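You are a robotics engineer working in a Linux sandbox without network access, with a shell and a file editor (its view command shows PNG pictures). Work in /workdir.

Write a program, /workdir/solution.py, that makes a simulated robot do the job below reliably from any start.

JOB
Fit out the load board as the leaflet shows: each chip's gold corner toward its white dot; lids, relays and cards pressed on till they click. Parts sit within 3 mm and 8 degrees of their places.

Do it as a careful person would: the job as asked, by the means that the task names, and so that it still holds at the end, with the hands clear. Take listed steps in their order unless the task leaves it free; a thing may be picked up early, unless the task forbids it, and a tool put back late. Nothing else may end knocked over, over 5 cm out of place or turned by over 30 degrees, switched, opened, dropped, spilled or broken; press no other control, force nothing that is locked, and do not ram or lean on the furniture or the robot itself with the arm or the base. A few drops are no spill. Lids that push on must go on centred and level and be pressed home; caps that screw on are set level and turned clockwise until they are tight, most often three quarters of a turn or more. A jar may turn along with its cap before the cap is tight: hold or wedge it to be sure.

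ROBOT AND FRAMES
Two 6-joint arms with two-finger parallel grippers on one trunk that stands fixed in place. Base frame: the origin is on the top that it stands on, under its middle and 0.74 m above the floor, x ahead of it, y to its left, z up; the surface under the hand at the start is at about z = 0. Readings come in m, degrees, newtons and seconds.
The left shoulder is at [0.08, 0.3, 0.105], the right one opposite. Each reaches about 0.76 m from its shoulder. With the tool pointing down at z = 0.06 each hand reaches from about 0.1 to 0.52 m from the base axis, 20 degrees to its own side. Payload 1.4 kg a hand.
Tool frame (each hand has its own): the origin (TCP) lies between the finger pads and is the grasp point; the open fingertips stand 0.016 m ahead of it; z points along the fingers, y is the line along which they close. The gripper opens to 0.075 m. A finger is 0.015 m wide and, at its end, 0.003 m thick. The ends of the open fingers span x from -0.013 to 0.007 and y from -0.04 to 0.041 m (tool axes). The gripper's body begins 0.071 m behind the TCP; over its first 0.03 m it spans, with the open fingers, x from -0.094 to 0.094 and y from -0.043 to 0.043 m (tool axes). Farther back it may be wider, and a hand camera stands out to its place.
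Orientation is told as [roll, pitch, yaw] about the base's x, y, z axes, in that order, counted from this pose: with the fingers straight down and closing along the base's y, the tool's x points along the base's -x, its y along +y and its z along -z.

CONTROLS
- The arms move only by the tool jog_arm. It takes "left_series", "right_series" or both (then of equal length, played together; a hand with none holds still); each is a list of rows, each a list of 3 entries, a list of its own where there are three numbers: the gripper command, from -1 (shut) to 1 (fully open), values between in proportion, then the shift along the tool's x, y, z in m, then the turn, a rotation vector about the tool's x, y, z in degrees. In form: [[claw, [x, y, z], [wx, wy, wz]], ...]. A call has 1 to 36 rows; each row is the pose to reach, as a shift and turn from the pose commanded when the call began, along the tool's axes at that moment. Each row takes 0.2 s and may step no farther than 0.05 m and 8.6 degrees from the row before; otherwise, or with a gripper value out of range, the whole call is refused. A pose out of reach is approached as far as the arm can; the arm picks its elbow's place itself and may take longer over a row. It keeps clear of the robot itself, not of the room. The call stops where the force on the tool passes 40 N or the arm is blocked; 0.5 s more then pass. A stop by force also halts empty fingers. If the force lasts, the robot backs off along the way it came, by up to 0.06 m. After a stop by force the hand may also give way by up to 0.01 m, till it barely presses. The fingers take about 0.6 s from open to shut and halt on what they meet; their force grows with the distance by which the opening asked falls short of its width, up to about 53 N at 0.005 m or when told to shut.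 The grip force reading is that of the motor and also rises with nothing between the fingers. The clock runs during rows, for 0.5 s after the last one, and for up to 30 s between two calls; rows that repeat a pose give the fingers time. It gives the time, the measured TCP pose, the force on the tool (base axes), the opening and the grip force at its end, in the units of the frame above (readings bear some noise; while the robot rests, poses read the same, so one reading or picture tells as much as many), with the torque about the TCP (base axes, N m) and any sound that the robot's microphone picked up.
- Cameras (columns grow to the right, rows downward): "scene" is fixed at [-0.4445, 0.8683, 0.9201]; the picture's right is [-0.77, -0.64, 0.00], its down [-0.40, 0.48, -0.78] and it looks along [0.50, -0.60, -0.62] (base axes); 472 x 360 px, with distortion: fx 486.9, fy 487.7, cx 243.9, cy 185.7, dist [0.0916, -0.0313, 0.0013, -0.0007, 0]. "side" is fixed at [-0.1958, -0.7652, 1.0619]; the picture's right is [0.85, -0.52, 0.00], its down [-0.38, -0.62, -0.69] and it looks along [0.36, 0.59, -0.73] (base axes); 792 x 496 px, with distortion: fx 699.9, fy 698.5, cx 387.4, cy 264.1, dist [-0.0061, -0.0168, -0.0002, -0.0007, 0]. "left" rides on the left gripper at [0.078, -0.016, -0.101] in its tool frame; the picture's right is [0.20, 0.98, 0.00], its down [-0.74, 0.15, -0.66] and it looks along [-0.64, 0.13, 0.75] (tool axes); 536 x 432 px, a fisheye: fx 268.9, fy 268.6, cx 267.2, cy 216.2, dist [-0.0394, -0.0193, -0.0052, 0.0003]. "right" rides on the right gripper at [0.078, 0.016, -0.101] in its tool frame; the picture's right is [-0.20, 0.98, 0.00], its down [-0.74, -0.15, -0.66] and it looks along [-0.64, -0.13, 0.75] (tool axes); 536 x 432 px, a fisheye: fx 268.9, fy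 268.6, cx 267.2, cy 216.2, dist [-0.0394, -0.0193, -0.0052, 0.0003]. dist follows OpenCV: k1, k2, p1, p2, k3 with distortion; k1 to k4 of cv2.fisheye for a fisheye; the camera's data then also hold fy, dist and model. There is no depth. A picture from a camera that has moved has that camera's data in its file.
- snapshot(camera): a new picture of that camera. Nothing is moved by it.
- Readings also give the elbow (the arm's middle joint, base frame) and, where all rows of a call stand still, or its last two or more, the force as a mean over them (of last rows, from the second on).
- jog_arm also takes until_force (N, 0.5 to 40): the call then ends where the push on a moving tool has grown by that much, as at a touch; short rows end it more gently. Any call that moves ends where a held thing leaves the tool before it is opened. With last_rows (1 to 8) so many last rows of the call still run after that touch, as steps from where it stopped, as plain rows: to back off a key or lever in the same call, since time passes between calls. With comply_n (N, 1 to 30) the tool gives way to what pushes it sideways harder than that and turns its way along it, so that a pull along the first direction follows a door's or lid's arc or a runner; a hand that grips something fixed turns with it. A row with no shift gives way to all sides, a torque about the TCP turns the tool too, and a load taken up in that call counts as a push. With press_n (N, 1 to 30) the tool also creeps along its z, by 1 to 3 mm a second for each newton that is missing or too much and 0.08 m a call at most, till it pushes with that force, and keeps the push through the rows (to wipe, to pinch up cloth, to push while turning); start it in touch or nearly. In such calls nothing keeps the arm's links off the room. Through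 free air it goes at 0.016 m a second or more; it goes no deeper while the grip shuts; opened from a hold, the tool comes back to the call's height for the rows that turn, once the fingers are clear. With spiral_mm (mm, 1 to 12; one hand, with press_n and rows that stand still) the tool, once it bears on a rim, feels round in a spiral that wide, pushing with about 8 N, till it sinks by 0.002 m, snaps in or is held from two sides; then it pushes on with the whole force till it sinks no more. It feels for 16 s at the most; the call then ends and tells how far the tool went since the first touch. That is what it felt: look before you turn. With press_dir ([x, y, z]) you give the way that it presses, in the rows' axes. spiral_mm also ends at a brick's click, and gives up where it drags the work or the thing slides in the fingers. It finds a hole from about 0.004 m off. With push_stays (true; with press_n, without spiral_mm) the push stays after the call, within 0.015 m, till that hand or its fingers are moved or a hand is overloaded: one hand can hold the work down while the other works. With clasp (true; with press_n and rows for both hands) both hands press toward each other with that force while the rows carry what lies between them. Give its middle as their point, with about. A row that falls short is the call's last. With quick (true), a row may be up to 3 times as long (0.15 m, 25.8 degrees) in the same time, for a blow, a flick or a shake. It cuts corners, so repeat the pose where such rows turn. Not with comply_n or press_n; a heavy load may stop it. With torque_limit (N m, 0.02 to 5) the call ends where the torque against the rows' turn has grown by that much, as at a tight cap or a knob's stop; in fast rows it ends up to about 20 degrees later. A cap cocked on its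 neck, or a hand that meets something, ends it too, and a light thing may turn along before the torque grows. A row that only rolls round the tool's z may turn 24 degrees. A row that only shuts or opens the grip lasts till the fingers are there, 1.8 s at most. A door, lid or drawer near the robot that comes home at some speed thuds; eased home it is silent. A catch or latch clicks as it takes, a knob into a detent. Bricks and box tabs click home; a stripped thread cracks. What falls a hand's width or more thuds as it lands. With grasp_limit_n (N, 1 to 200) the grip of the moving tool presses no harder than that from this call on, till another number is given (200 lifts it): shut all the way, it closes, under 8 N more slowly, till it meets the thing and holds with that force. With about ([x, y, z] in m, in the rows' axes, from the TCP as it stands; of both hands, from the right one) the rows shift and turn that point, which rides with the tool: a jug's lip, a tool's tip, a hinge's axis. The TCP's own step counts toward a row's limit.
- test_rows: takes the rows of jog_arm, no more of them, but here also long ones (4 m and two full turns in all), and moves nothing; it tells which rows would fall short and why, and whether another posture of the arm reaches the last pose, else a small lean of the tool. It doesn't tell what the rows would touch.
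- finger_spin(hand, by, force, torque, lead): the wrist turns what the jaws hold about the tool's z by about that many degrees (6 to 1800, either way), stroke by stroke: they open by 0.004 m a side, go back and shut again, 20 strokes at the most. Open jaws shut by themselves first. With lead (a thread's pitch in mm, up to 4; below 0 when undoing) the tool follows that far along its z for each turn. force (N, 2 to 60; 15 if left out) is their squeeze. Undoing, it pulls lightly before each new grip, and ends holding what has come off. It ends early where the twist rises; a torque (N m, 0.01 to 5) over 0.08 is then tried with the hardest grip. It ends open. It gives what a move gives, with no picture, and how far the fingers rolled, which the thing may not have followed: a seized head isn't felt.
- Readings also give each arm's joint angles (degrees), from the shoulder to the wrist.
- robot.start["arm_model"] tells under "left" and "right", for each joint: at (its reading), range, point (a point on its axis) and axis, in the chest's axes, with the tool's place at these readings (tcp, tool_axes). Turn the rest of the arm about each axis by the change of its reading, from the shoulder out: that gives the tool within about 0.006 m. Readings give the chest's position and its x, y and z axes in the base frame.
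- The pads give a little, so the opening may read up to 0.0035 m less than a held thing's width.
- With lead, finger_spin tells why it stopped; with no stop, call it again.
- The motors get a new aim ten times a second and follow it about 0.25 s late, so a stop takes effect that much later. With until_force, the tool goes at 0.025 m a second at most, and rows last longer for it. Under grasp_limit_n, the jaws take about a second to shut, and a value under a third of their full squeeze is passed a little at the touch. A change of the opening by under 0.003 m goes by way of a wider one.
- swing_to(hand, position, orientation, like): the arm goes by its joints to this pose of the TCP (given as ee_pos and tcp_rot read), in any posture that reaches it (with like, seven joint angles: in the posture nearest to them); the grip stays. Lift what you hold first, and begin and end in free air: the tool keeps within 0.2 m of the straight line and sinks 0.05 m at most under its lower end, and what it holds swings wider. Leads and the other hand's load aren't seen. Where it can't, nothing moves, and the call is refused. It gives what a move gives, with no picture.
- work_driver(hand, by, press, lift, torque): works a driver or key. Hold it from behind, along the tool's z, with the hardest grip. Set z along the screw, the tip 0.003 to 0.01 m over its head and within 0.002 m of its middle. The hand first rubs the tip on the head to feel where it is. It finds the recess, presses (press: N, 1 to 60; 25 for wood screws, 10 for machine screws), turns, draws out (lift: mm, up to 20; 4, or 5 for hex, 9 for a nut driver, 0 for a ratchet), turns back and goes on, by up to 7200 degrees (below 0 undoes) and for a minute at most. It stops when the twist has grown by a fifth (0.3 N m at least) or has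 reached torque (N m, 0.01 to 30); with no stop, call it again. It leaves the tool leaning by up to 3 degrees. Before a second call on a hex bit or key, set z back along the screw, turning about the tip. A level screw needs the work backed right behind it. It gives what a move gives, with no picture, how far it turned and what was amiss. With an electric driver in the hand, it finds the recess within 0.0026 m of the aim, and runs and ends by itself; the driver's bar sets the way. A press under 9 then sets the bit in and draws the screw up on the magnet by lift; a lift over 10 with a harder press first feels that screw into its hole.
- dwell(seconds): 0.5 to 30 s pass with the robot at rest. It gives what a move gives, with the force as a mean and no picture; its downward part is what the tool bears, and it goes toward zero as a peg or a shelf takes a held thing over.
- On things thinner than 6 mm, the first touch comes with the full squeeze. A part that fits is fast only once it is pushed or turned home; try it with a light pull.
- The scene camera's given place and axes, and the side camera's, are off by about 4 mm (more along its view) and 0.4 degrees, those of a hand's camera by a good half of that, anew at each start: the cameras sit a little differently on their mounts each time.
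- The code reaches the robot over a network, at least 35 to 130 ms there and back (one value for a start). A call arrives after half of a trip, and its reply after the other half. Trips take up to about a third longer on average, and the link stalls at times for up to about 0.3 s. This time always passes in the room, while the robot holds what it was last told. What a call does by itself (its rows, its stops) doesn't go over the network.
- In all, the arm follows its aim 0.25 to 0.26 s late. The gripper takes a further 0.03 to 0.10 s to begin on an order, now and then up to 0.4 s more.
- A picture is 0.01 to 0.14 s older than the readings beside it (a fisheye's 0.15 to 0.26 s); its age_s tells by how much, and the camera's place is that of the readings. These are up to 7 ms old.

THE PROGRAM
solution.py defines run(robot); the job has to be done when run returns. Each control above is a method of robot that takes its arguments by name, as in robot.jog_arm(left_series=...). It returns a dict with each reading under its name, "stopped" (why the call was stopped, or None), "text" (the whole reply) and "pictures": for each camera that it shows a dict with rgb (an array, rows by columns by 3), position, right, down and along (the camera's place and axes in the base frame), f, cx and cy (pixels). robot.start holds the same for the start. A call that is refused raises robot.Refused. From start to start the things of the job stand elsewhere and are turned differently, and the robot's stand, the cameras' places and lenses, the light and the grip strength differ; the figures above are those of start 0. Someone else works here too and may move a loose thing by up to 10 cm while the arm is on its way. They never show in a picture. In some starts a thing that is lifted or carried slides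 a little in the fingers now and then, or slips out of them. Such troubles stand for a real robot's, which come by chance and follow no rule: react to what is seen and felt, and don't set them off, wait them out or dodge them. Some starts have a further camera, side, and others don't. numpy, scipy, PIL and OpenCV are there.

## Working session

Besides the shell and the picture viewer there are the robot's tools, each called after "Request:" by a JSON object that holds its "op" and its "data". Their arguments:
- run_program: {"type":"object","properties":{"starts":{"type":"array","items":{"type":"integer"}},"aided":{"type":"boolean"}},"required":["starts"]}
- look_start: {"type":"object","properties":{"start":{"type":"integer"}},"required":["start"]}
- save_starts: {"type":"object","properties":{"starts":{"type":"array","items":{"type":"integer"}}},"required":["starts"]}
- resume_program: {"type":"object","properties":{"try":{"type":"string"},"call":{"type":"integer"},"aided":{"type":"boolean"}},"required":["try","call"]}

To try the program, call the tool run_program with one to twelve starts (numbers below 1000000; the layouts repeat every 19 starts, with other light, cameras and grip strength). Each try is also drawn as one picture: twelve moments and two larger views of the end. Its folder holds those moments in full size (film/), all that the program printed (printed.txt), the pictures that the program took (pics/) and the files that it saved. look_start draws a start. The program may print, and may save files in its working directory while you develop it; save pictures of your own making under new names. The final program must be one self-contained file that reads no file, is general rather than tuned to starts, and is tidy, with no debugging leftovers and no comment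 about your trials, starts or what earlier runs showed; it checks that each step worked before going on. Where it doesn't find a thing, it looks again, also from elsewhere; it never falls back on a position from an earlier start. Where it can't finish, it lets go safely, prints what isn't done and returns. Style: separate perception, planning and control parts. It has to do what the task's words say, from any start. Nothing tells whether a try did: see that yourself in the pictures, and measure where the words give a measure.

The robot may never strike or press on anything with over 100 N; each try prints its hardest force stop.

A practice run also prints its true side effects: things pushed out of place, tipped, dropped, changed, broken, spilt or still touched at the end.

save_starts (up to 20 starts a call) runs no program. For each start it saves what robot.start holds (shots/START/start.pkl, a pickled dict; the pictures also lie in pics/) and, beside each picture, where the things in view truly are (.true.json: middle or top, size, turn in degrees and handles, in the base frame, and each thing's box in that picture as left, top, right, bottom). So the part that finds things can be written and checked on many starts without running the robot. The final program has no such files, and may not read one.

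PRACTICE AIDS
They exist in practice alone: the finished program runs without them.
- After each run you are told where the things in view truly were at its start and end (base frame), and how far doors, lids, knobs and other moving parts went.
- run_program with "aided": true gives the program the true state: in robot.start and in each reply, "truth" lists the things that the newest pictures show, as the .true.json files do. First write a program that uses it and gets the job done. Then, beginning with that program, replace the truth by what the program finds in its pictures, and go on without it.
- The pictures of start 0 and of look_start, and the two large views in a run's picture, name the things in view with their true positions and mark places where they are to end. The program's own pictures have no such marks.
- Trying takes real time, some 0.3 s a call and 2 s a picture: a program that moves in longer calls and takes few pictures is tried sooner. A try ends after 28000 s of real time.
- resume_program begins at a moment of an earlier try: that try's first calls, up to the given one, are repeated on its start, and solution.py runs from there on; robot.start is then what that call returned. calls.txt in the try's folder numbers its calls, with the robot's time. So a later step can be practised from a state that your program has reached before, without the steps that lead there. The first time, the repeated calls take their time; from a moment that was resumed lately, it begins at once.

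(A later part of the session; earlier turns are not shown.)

View /workdir/v/sv.png

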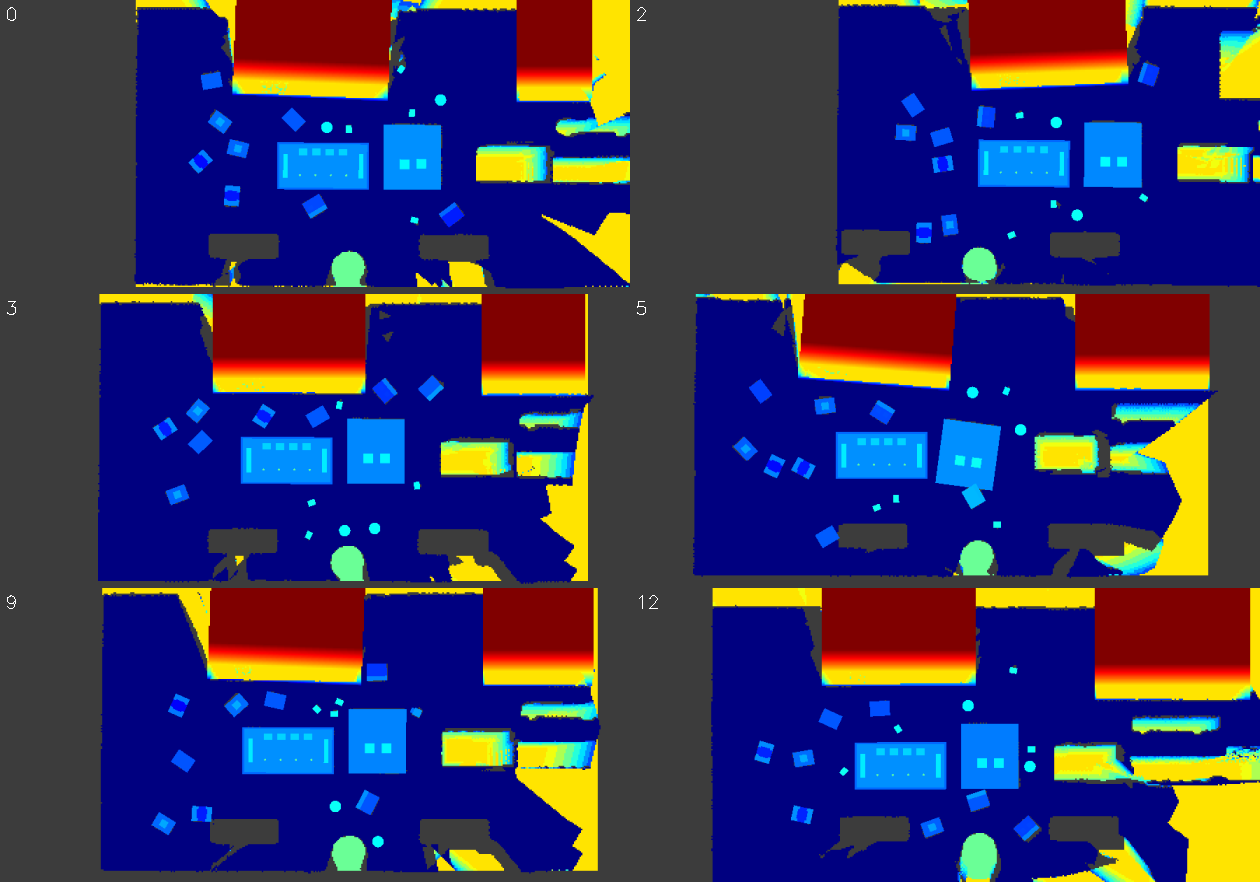

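```bash
cd /workdir; ls; wc -l src/*.py; ls dev dev/sv runs | head -150
```

```text
dev
pics
runs
shots
solution.py
src
start0
v
  209 src/a_geometry.py
   73 src/b_robot.py
  209 src/c_kit.py
  169 src/d_view.py
  132 src/e_calibration.py
  103 src/f_search.py
  229 src/g_finder.py
  115 src/h_terrain.py
  130 src/i_motion.py
  135 src/j_grasps.py
  139 src/k_arm.py
  188 src/l_survey.py
 1831 total
dev:
__pycache__
b1.py
b2.py
b3.py
b4.py
b5.py
b6.py
base.py
c1.py
c2.py
cal0.pkl
cal1.pkl
cal11.pkl
cal13.pkl
cal18.pkl
cal7.pkl
cal_old.py
edge.py
f1.pkl
f1.py
f2.py
f3.py
f4.py
f5.py
f6.py
f7.py
models.py
mot.py
p1.py
p2.py
plot.py
rec.py
stub_survey.py
sv
t.py
viz.py

dev/sv:
0.pkl
1.pkl
10.pkl
11.pkl
12.pkl
13.pkl
14.pkl
15.pkl
16.pkl
17.pkl
18.pkl
2.pkl
3.pkl
4.pkl
5.pkl
6.pkl
7.pkl
8.pkl
9.pkl
found0.pkl
found1.pkl
found10.pkl
found11.pkl
found12.pkl
found13.pkl
found14.pkl
found15.pkl
found16.pkl
found17.pkl
found18.pkl
found2.pkl
found3.pkl
found4.pkl
found5.pkl
found6.pkl
found7.pkl
found8.pkl
found9.pkl
su0.pkl
su1.pkl
su10.pkl
su11.pkl
su12.pkl
su13.pkl
su14.pkl
su15.pkl
su16.pkl
su17.pkl
su18.pkl
su2.pkl
su3.pkl
su4.pkl
su5.pkl
su6.pkl
su7.pkl
su8.pkl
su9.pkl

runs:
003_start0
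004_start0
004_start11
005_start0
005_start1
005_start11
005_start13
005_start18
005_start7
006_start0
006_start1
006_start17
006_start7
007_start0
007_start7
008_start0
009_start0
009_start3
010_start1
010_start10
010_start2
010_start3
010_start4
010_start5
010_start6
010_start8
010_start9
011_start11
011_start12
011_start13
011_start14
011_start15
011_start16
011_start17
011_start18
```

```bash
cd /workdir; cat src/a_geometry.py src/b_robot.py src/c_kit.py
```

```text
"""Fits out the load board: finds the parts with the hand cameras and seats them in the leaflet's order.

Lengths are in millimetres and angles in degrees; a twist holds a shift and a rotation vector in radians.
A pose is a 4 x 4 matrix. The world frame is the robot's base frame, with the table top at z = 0.
"""
import copy
import itertools
from collections import Counter, namedtuple

import cv2
import numpy as np
from scipy.ndimage import gaussian_filter1d
from scipy.spatial import cKDTree
from scipy.spatial.transform import Rotation

cv2.setNumThreads(1)


# ======================================================================================================================
# Geometry
# ======================================================================================================================

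TOOL_DOWN = np.diag([-1.0, 1.0, -1.0])
TWIST_UNITS = np.array([1, 1, 1] + [np.pi / 180] * 3)


def pose(rotation=None, position=(0, 0, 0)):
    result = np.eye(4)
    if rotation is not None:
        result[:3, :3] = rotation
    result[:3, 3] = position
    return result


def shift(x=0.0, y=0.0, z=0.0):
    return pose(position=(x, y, z))


def sin(degrees):
    return np.sin(np.radians(degrees))


def cos(degrees):
    return np.cos(np.radians(degrees))


def turn_x(degrees):
    return pose([[1, 0, 0], [0, cos(degrees), -sin(degrees)], [0, sin(degrees), cos(degrees)]])


def turn_y(degrees):
    return pose([[cos(degrees), 0, sin(degrees)], [0, 1, 0], [-sin(degrees), 0, cos(degrees)]])


def turn_z(degrees):
    return pose([[cos(degrees), -sin(degrees), 0], [sin(degrees), cos(degrees), 0], [0, 0, 1]])


def invert(frame):
    return pose(frame[:3, :3].T, -frame[:3, :3].T @ frame[:3, 3])


def apply(frame, points):
    return np.asarray(points, float) @ frame[:3, :3].T + frame[:3, 3]


def from_twist(twist):
    return pose(cv2.Rodrigues(np.array(twist[3:], float))[0], twist[:3])


def to_twist(frame):
    return np.r_[frame[:3, 3], Rotation.from_matrix(frame[:3, :3]).as_rotvec()]


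def adjoint(frame):
    """Carries a twist from the axes of a frame into those of its parent."""
    rotation = frame[:3, :3]
    return np.block([[rotation, np.cross(frame[:3, 3], rotation.T).T], [np.zeros((3, 3)), rotation]])


def norm(vectors):
    return np.linalg.norm(vectors, axis=-1)


def unit(vectors):
    return vectors / (norm(vectors)[..., None] + 1e-12)


def angle_between(first, second):
    """The turn that separates two poses."""
    return np.degrees(np.arccos(np.clip((np.sum(first[:3, :3] * second[:3, :3]) - 1) / 2, -1, 1)))


def blend(first, second, share):
    """The pose a share of the way from the first to the second."""
    return first @ from_twist(share * to_twist(invert(first) @ second))


def lattice(*axes):
    """All combinations of the values along the given axes, one a row."""
    return np.stack(np.meshgrid(*axes, indexing="ij"), -1).reshape(-1, len(axes)).astype(float)


class Shape:
    """A thing made of boxes and upright cylinders, with sample points along its visible edges."""

    def __init__(self, spacing):
        self.spacing = spacing
        self.points, self.tangents = np.zeros((0, 3)), np.zeros((0, 3))
        self.drawn = np.zeros(0, bool)
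        self.boxes, self.cylinders, self.limbs = np.zeros((0, 2, 3)), np.zeros((0, 5)), []
        self.corners = []

    def _add(self, points, tangents, drawn=False):
        self.points, self.tangents = np.vstack([self.points, points]), np.vstack([self.tangents, tangents])
        self.drawn = np.r_[self.drawn, [drawn] * len(points)]

    def _sample(self, start, end):
        start, end = np.array(start, float), np.array(end, float)
        length = norm(end - start)
        count = max(1, round((length - 2.4) / self.spacing) + 1)
        along = np.linspace(1.2, length - 1.2, count) if count > 1 else np.array([length / 2])
        direction = (end - start) / length
        return start + along[:, None] * direction, np.tile(direction, (count, 1))

    def line(self, start, end, drawn=False):
        """An edge between two faces or colours, or with drawn a thin light line."""
        self._add(*self._sample(start, end), drawn)

    def loop(self, corners, drawn=False):
        for start, end in zip(corners, corners[1:] + corners[:1]):
            self.line(start, end, drawn)

    def rectangle(self, x, y, z, size_x, size_y, drawn=False):
        self.loop([(x + i * size_x / 2, y + j * size_y / 2, z) for i, j in ((-1, -1), (1, -1), (1, 1), (-1, 1))], drawn)

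    def circle(self, x, y, z, radius):
        angles = np.linspace(0, 360, max(12, int(2 * np.pi * radius / self.spacing)), endpoint=False)
        self._add(np.c_[x + radius * cos(angles), y + radius * sin(angles), z + 0 * angles],
                  np.c_[-sin(angles), cos(angles), 0 * angles])

    def solid(self, x, y, size_x, size_y, bottom, top):
        """A box that takes up room but adds no edges."""
        low, high = (x - size_x / 2, y - size_y / 2, bottom), (x + size_x / 2, y + size_y / 2, top)
        self.boxes = np.concatenate([self.boxes, [[low, high]]])
        self.corners.append(lattice(*zip(low, high)))

    def box(self, x, y, size_x, size_y, bottom, top):
        self.solid(x, y, size_x, size_y, bottom, top)
        for z in (bottom, top):
            self.rectangle(x, y, z, size_x, size_y)
        for corner in lattice((x - size_x / 2, x + size_x / 2), (y - size_y / 2, y + size_y / 2)):
            self.line((*corner, bottom), (*corner, top))

    def rod(self, x, y, radius, bottom, top):
        """A cylinder that takes up room but adds no edges."""
        self.cylinders = np.vstack([self.cylinders, (x, y, radius, bottom, top)])
        angles, heights = lattice(np.arange(0, 360, 22.5), (bottom, top)).T
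        self.corners.append(np.c_[x + radius * cos(angles), y + radius * sin(angles), heights])

    def cylinder(self, x, y, radius, bottom, top):
        self.rod(x, y, radius, bottom, top)
        self.limbs.append((x, y, radius, bottom, top))
        for z in (bottom, top):
            self.circle(x, y, z, radius)

    def edges(self, eye):
        """Points, tangents and kinds of the edges, with the cylinders' sides as they show from the eye."""
        points, tangents = [self.points], [self.tangents]
        for x, y, radius, bottom, top in self.limbs:
            towards = eye[:2] - (x, y)
            spread = np.arccos(min(1.0, radius / max(norm(towards), 1e-6)))
            for angle in np.arctan2(towards[1], towards[0]) + np.array([-spread, spread]):
                foot = (x + radius * np.cos(angle), y + radius * np.sin(angle))
                side = self._sample((*foot, bottom), (*foot, top))
                points.append(side[0])
                tangents.append(side[1])
        points = np.vstack(points)
        return points, np.vstack(tangents), np.r_[self.drawn, np.zeros(len(points) - len(self.drawn), bool)]

    def blocks(self, eye, points, reach=1.0, margin=-0.15):
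        """Which rays from the eye meet the shape, grown by the margin, within reach times the way to their point."""
        rays = points - eye
        rays = np.where(abs(rays) < 1e-9, 1e-9, rays)[:, None]
        low, high = (self.boxes[:, 0] - margin - eye) / rays, (self.boxes[:, 1] + margin - eye) / rays
        enter, leave = np.minimum(low, high).max(2), np.maximum(low, high).min(2)
        if len(self.cylinders):
            x, y, radius, bottom, top = self.cylinders.T
            square = rays[..., 0] ** 2 + rays[..., 1] ** 2
            middle = (rays[..., 0] * (x - eye[0]) + rays[..., 1] * (y - eye[1])) / square
            half = middle ** 2 - ((x - eye[0]) ** 2 + (y - eye[1]) ** 2 - (radius + margin) ** 2) / square
            half = np.sign(half) * np.sqrt(abs(half))
            low, high = (bottom - margin - eye[2]) / rays[..., 2], (top + margin - eye[2]) / rays[..., 2]
            enter = np.c_[enter, np.maximum(middle - half, np.minimum(low, high))]
            leave = np.c_[leave, np.minimum(middle + half, np.maximum(low, high))]
        return ((enter < leave) & (enter < reach) & (leave > 0)).any(1)

    def vertices(self):
        return np.vstack(self.corners)

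    def outline(self):
        """Points spread over the shape's edges."""
        return np.vstack([self.vertices(), self.points[::5]])

    def middle(self):
        return (self.vertices().min(0) + self.vertices().max(0)) / 2

    def radius(self):
        return norm(self.vertices() - self.middle()).max()
from a_geometry import *


# ======================================================================================================================
# The robot's build
# ======================================================================================================================

SIDES = {"left": 1, "right": -1}
SHOULDER_OUT, UPPER_ARM, FOREARM, FOREARM_BEND, WRIST_LINK = 20.0, 264.0, 252.2, 13.76, 74.0
WRIST_TO_TCP = np.array([44.0, 0.0, 166.4])
JOINT_LOW = np.array([-135.0, -80.0, 22.0, -87.0, -86.0, -116.0])
JOINT_HIGH = np.array([135.0, 112.0, 172.0, 87.0, 86.0, 116.0])
FULL_OPENING = 75.0

# A finger's corners in the tool frame, with y counted outward from its pad.
TIP_INNER, TIP_OUTER, TIP_BACK = (5.4, 0.0, 15.6), (5.3, 2.7, 15.9), (-9.8, -0.16, 11.7)
KNUCKLE, FINGER_SHOULDER, FINGER_BACK = (5.47, 7.52, -11.98), (5.57, 22.91, -49.03), (-41.82, 1.52, -25.24)
FINGER_FRONT = (6.07, 3.01, -53.6)
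FINGER_PIECES = (
    np.array([TIP_INNER, TIP_OUTER, (-8.5, 0, 15), (-8.5, 2.7, 15), KNUCKLE, (5.7, 1, -12), (-31, 1, -12)]),
    np.array([KNUCKLE, (5.7, 1, -12), (-31, 1, -12), FINGER_SHOULDER, (5.6, 25, -64), (6, 2.5, -64), (-70, 2.5, -57)]),
)


def arm_base(hand):
    return np.array([60.0, 300.0 * SIDES[hand], 105.0])


def arm_points(hand, joints):
    """Shoulder, elbow, the forearm's end and the wrist, for joints (swing, shoulder, elbow, pitch, roll, spin)."""
    swing, shoulder, elbow, pitch = joints[:4]
    leans = np.array([90, shoulder, shoulder + elbow - FOREARM_BEND, shoulder + elbow + pitch])
    lengths = np.array([SHOULDER_OUT, UPPER_ARM, FOREARM, WRIST_LINK])
    out, up = np.cumsum(lengths * sin(leans)), np.cumsum(lengths * cos(leans))
    return arm_base(hand) + np.c_[out * cos(swing), out * sin(swing), up]


def forward_kinematics(hand, joints):
    wrist = turn_z(joints[0]) @ turn_y(sum(joints[1:4]) - 180) @ turn_x(joints[4]) @ turn_z(joints[5])
    rotation = wrist[:3, :3] @ TOOL_DOWN
    return pose(rotation, arm_points(hand, joints)[3] + rotation @ WRIST_TO_TCP)


def inverse_kinematics(hand, tool):
    """The joints that give a tool pose, or those of the stretched arm if it is too far."""
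    wrist = tool[:3, 3] - tool[:3, :3] @ WRIST_TO_TCP - arm_base(hand)
    swing = np.degrees(np.arctan2(wrist[1], wrist[0]))
    local = turn_z(-swing)[:3, :3] @ tool[:3, :3] @ TOOL_DOWN
    lean, roll, spin = np.degrees([np.arctan2(local[0, 2], local[2, 2]), np.arcsin(np.clip(-local[1, 2], -1, 1)),
                                   np.arctan2(local[1, 0], local[1, 1])])
    out, up = norm(wrist[:2]) - SHOULDER_OUT + WRIST_LINK * sin(lean), wrist[2] + WRIST_LINK * cos(lean)
    bend = np.degrees(np.arccos(np.clip(
        (out ** 2 + up ** 2 - UPPER_ARM ** 2 - FOREARM ** 2) / (2 * UPPER_ARM * FOREARM), -1, 1)))
    shoulder = np.degrees(np.arctan2(out, up) - np.arctan2(FOREARM * sin(bend), UPPER_ARM + FOREARM * cos(bend)))
    elbow = bend + FOREARM_BEND
    return np.array([swing, shoulder, elbow, lean + 180 - shoulder - elbow, roll, spin])


def joint_margin(joints):
    return min((joints - JOINT_LOW).min(), (JOINT_HIGH - joints).min())


def joint_twists(hand, joints):
    """What a degree of each joint does to the tool, as columns of twists in the world's axes."""
    swung = turn_z(joints[0])
    leant = swung @ turn_y(sum(joints[1:4]) - 180)
    axes = np.array([swung[:3, 2], *[swung[:3, 1]] * 3, leant[:3, 0], (leant @ turn_x(joints[4]))[:3, 2]])
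    pivots = np.vstack([arm_base(hand), arm_points(hand, joints)[[0, 1, 2, 3, 3]]])
    return np.radians(np.c_[np.cross(pivots, axes), axes].T)


def finger_points(corners, side, opening):
    return (np.asarray(corners, float) + (0, opening / 2, 0)) * (1, side, 1)
from b_robot import *


# ======================================================================================================================
# The kit and the leaflet's steps
# ======================================================================================================================
# The board's frame lies in the middle of its top, x away from the robot. A part's frame lies in the middle of its
# underside and is parallel to the board's when the part is seated.

BOARD_SIZE = np.array([123.5, 249.5])
BOARD_TOP, TRAY_TOP = 14.3, 14.0
SITE_X, SITES_Y, PIN_Y, PIN_TOP = -26.0, (44.0, -44.0), 22.0, 30.0
SOCKET_X, SOCKETS_Y, SOCKET_TOP = 40.0, (57.0, 19.0, -19.0, -57.0), 8.3
SLOTS_Y, SLOT_TOP = (108.0, -108.0), 11.5
TRAY_SLOTS = ((74, 42), (74, -42))
TRAY_HOLES = ((26, 60), (26, -60))
TRAY_POCKETS = ((-72, 60), (-72, 20), (-72, -20), (-72, -60))
TRAY_PEDESTALS, PEDESTAL_TOP = ((-18, 24), (-18, -24)), 22.0


def board_shape():
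    shape = Shape(3.0)
    shape.solid(0, 0, *BOARD_SIZE, -3.6, 0)
    shape.rectangle(0, 0, 0, *BOARD_SIZE)
    shape.solid(0, 0, 133.3, 261.0, -BOARD_TOP, -3.6)
    shape.rectangle(0, 0, -3.6, 133.3, 261.0)
    for y in SITES_Y:
        shape.rectangle(SITE_X, y, 0, 22.1, 22.1)
        shape.rectangle(SITE_X, y, 0, 44.6, 58.8, drawn=True)
        shape.circle(SITE_X - 28, y + 25.1, 0, 3.1)
        for side in (-1, 1):
            shape.rod(SITE_X, y + side * PIN_Y, 2.5, 0, PIN_TOP)
    for y in SOCKETS_Y:
        shape.box(SOCKET_X, y, 17.95, 22.8, 0, SOCKET_TOP)
        shape.rectangle(SOCKET_X, y, SOCKET_TOP, 8.6, 14.85)
    for y in SLOTS_Y:
        shape.box(0, y, 67.7, 11.9, 0, SLOT_TOP)
        shape.rectangle(0, y, SLOT_TOP, 56.7, 3.0)
    return shape


def tray_shape():
    shape = Shape(3.5)
    shape.box(0, 0, 183.6, 163.6, 0, TRAY_TOP)
    for x, y in TRAY_SLOTS:
        shape.rectangle(x, y, TRAY_TOP, 2.6, 58)
    for x, y in TRAY_HOLES:
        shape.circle(x, y, TRAY_TOP, 9.7)
    for x, y in TRAY_POCKETS:
        shape.rectangle(x, y, TRAY_TOP, 9.5, 15.5)
    for x, y in TRAY_PEDESTALS:
        shape.solid(x, y, 16, 16, TRAY_TOP, PEDESTAL_TOP - 0.5)
    return shape


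def with_pin_holes(shape, top):
    for side in (-1, 1):
        shape.circle(0, side * PIN_Y, top, 2.8)
    return shape


def block_shape():
    shape = Shape(1.8)
    shape.box(0, 0, 41.75, 55.9, 0.15, 9.8)
    shape.box(0, 0, 19.75, 19.75, 9.8, 16.55)
    return with_pin_holes(shape, 9.8)


def nest_shape():
    shape, (wide, long, top, floor, pocket, mouth, channel) = Shape(1.8), (20.93, 27.93, 12.8, 3.66, 13.95, 15.74, 10.92)
    shape.solid(0, 0, 2 * wide, 2 * long, 0.3, floor)
    shape.rectangle(0, 0, 0.3, 2 * wide, 2 * long)
    shape.rectangle(0, 0, floor, 21.5, 21.5)
    for side in (-1, 1):
        shape.solid(0, side * (long + pocket + 1) / 2, 2 * wide, long - pocket - 1, 0.3, top)
        rim, foot = ([(wide, channel), (inner, channel), (inner, inner), (-inner, inner), (-inner, channel), (-wide, channel)]
                     for inner in (mouth, pocket))
        shape.loop([(x, side * y, top) for x, y in [(wide, long), *rim, (-wide, long)]])
        for start, end in zip(foot, foot[1:]):
            shape.line((start[0], side * start[1], floor), (end[0], side * end[1], floor))
        shape.line((side * wide, -channel, floor), (side * wide, channel, floor))
        for end in (-1, 1):
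            shape.solid(end * (pocket + wide) / 2, side * (channel + long) / 2, wide - pocket, long - channel, 0.3, top)
            shape.line((end * wide, side * long, 0.3), (end * wide, side * long, top))
            shape.line((end * wide, side * channel, floor), (end * wide, side * channel, top))
    return with_pin_holes(shape, top)


def chip_shape():
    shape = Shape(1.5)
    for size, bottom, top, edge in ((26.9, 0, 1.5, 0), (25.55, 1.5, 5, 5)):
        shape.solid(0, 0, size, size, bottom, top)
        shape.rectangle(0, 0, edge, size, size)
    shape.rectangle(4.0, -1.4, 5, 8.5, 19.4)
    shape.line((-1.05, 12.7, 5), (-12.7, 1.05, 5))
    return shape


def lid_shape():
    shape = Shape(1.8)
    shape.box(0, 0, 41.8, 56.0, 0.3, 8.7)
    shape.circle(0, 0, 8.7, 9.33)
    return with_pin_holes(shape, 8.7)


def sink_shape():
    shape = Shape(1.5)
    shape.cylinder(0, 0, 16.05, 11.9, 28)
    shape.rod(0, 0, 8.5, 0, 11.9)
    return shape


def relay_shape():
    shape = Shape(1.5)
    shape.box(0, 0, 15.6, 20.6, 8.4, 29.8)
    shape.solid(0, 0, 7.6, 13.6, 0, 8.4)
    shape.rectangle(0, 0, 0.2, 7.6, 13.6)
    return shape


def card_shape():
    shape = Shape(1.8)
    shape.box(0, 0, 55.9, 10.5, 36.35, 47)
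    shape.box(0, 0, 56, 1.6, 0, 36.35)
    for x, y in lattice((-12.1, 12.1), (-1.5, 1.5)):
        shape.box(x, y, 12.8, 1.35, 16.8, 28)
    return shape


def finger_shape():
    """The outlines of the open fingers, in the tool frame."""
    shape = Shape(3.0)
    for side in (-1, 1):
        for ends in ((TIP_INNER, TIP_OUTER), (TIP_OUTER, KNUCKLE), (KNUCKLE, FINGER_SHOULDER), (TIP_BACK, FINGER_BACK),
                     (TIP_INNER, FINGER_FRONT)):
            shape.line(*finger_points(ends, side, FULL_OPENING))
    return shape


BOARD, TRAY, FINGERS = board_shape(), tray_shape(), finger_shape()

# A way to hold a part: the jaws close along its y turned by heading, on two faces of that width and length that reach
# from bottom to top. Of two ways, the one with the lower cost is preferred.
Hold = namedtuple("Hold", "heading width length bottom top cost")

# symmetry: how many turns about z leave the part the same. lies: the ways it may lie on the table, likeliest first.
# homes: its places on the tray. entry: the height over the board at which it meets its seat's rim or pins.
Kind = namedtuple("Kind", "name colour shape symmetry lies homes holds entry clicks")
Step = namedtuple("Step", "name kind seat base")

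UPRIGHT, OVERTURNED, ON_SIDE, ON_END = np.eye(4), turn_x(180), turn_y(90), turn_x(90)
ROUND = 12


def plate(name, colour, shape, top, clicks):
    return Kind(name, colour, shape, 2, (UPRIGHT, OVERTURNED, ON_SIDE, ON_END), (),
                (Hold(0, 56, 42, 0, top, 0.0), Hold(90, 42, 56, 0, top, 0.2)), PIN_TOP, clicks)


def relay(colour):
    return Kind(colour + " relay", colour, relay_shape(), 2, (UPRIGHT, ON_SIDE, ON_END, OVERTURNED),
                tuple(shift(x, y, 6) for x, y in TRAY_POCKETS),
                (Hold(0, 21, 16, 8, 30, 0.0), Hold(90, 16, 21, 8, 30, 0.0)), SOCKET_TOP, True)


def card(colour):
    return Kind(colour + " card", colour + " or gold", card_shape(), 2, (turn_x(82.3), OVERTURNED, ON_SIDE),
                tuple(shift(x, y, 4.5) @ turn_z(90) for x, y in TRAY_SLOTS),
                (Hold(90, 56, 10.5, 36.4, 47, 0.0), Hold(0, 10.5, 56, 36.4, 47, 0.0)), SLOT_TOP, True)


BLOCK = plate("contact block", "tan", block_shape(), 10, False)
NEST = plate("chip nest", "blue", nest_shape(), 13, False)._replace(holds=(Hold(0, 56, 42, 0, 13, 0.0),))
LID = plate("socket lid", "black", lid_shape(), 9, True)
CHIP = Kind("chip", "black or gold", chip_shape(), 1, (UPRIGHT, OVERTURNED),
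            tuple(shift(x, y, PEDESTAL_TOP) @ turn_z(heading) for x, y in TRAY_PEDESTALS for heading in (0, 90, 180, 270)),
            (Hold(0, 27, 27, -2.5, 5, 0.0), Hold(90, 27, 27, -2.5, 5, 0.0)), 23.0, False)
SINK = Kind("heat sink", "white", sink_shape(), ROUND, (UPRIGHT, OVERTURNED, ON_SIDE),
            tuple(shift(x, y, 4) for x, y in TRAY_HOLES),
            tuple(Hold(heading, 32, 8, 12, 28, 0.0) for heading in range(0, 180, 30)), 32.0, False)
ORANGE_RELAY, WHITE_RELAY, RED_CARD, YELLOW_CARD = relay("orange"), relay("white"), card("red"), card("yellow")


def leaflet_steps():
    """The steps in the leaflet's order; a step's base is the step that it builds on."""
    steps, below = [], (None, None)
    for kind, height in ((BLOCK, 0.0), (NEST, 10.0), (CHIP, 16.8), (LID, 23.0), (SINK, 22.0)):
        names = [f"{kind.name} on site {number}" for number in (1, 2)]
        steps += [Step(name, kind, shift(SITE_X, y, height), base) for name, y, base in zip(names, SITES_Y, below)]
        below = names
    for number, (kind, y) in enumerate(zip((ORANGE_RELAY, WHITE_RELAY, ORANGE_RELAY, ORANGE_RELAY), SOCKETS_Y), 1):
        steps.append(Step(f"{kind.name} in K{number}", kind, shift(SOCKET_X, y, 0.3), None))
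    for number, (kind, y) in enumerate(zip((RED_CARD, YELLOW_CARD), SLOTS_Y), 1):
        steps.append(Step(f"{kind.name} in J{number}", kind, shift(0, y, 1.5), None))
    return steps


STEPS = leaflet_steps()


def twins(kind):
    """The turns that leave a part the same."""
    return [turn_z(360 * index / kind.symmetry) for index in range(kind.symmetry)]


def resting(kind, turn, x, y, floor=0.0):
    """The pose of a part that lies turned in this way with its middle over a spot."""
    place = turn @ pose(position=-kind.shape.middle())
    return shift(x, y, floor + 0.15 - apply(place, kind.shape.vertices())[:, 2].min()) @ place
```

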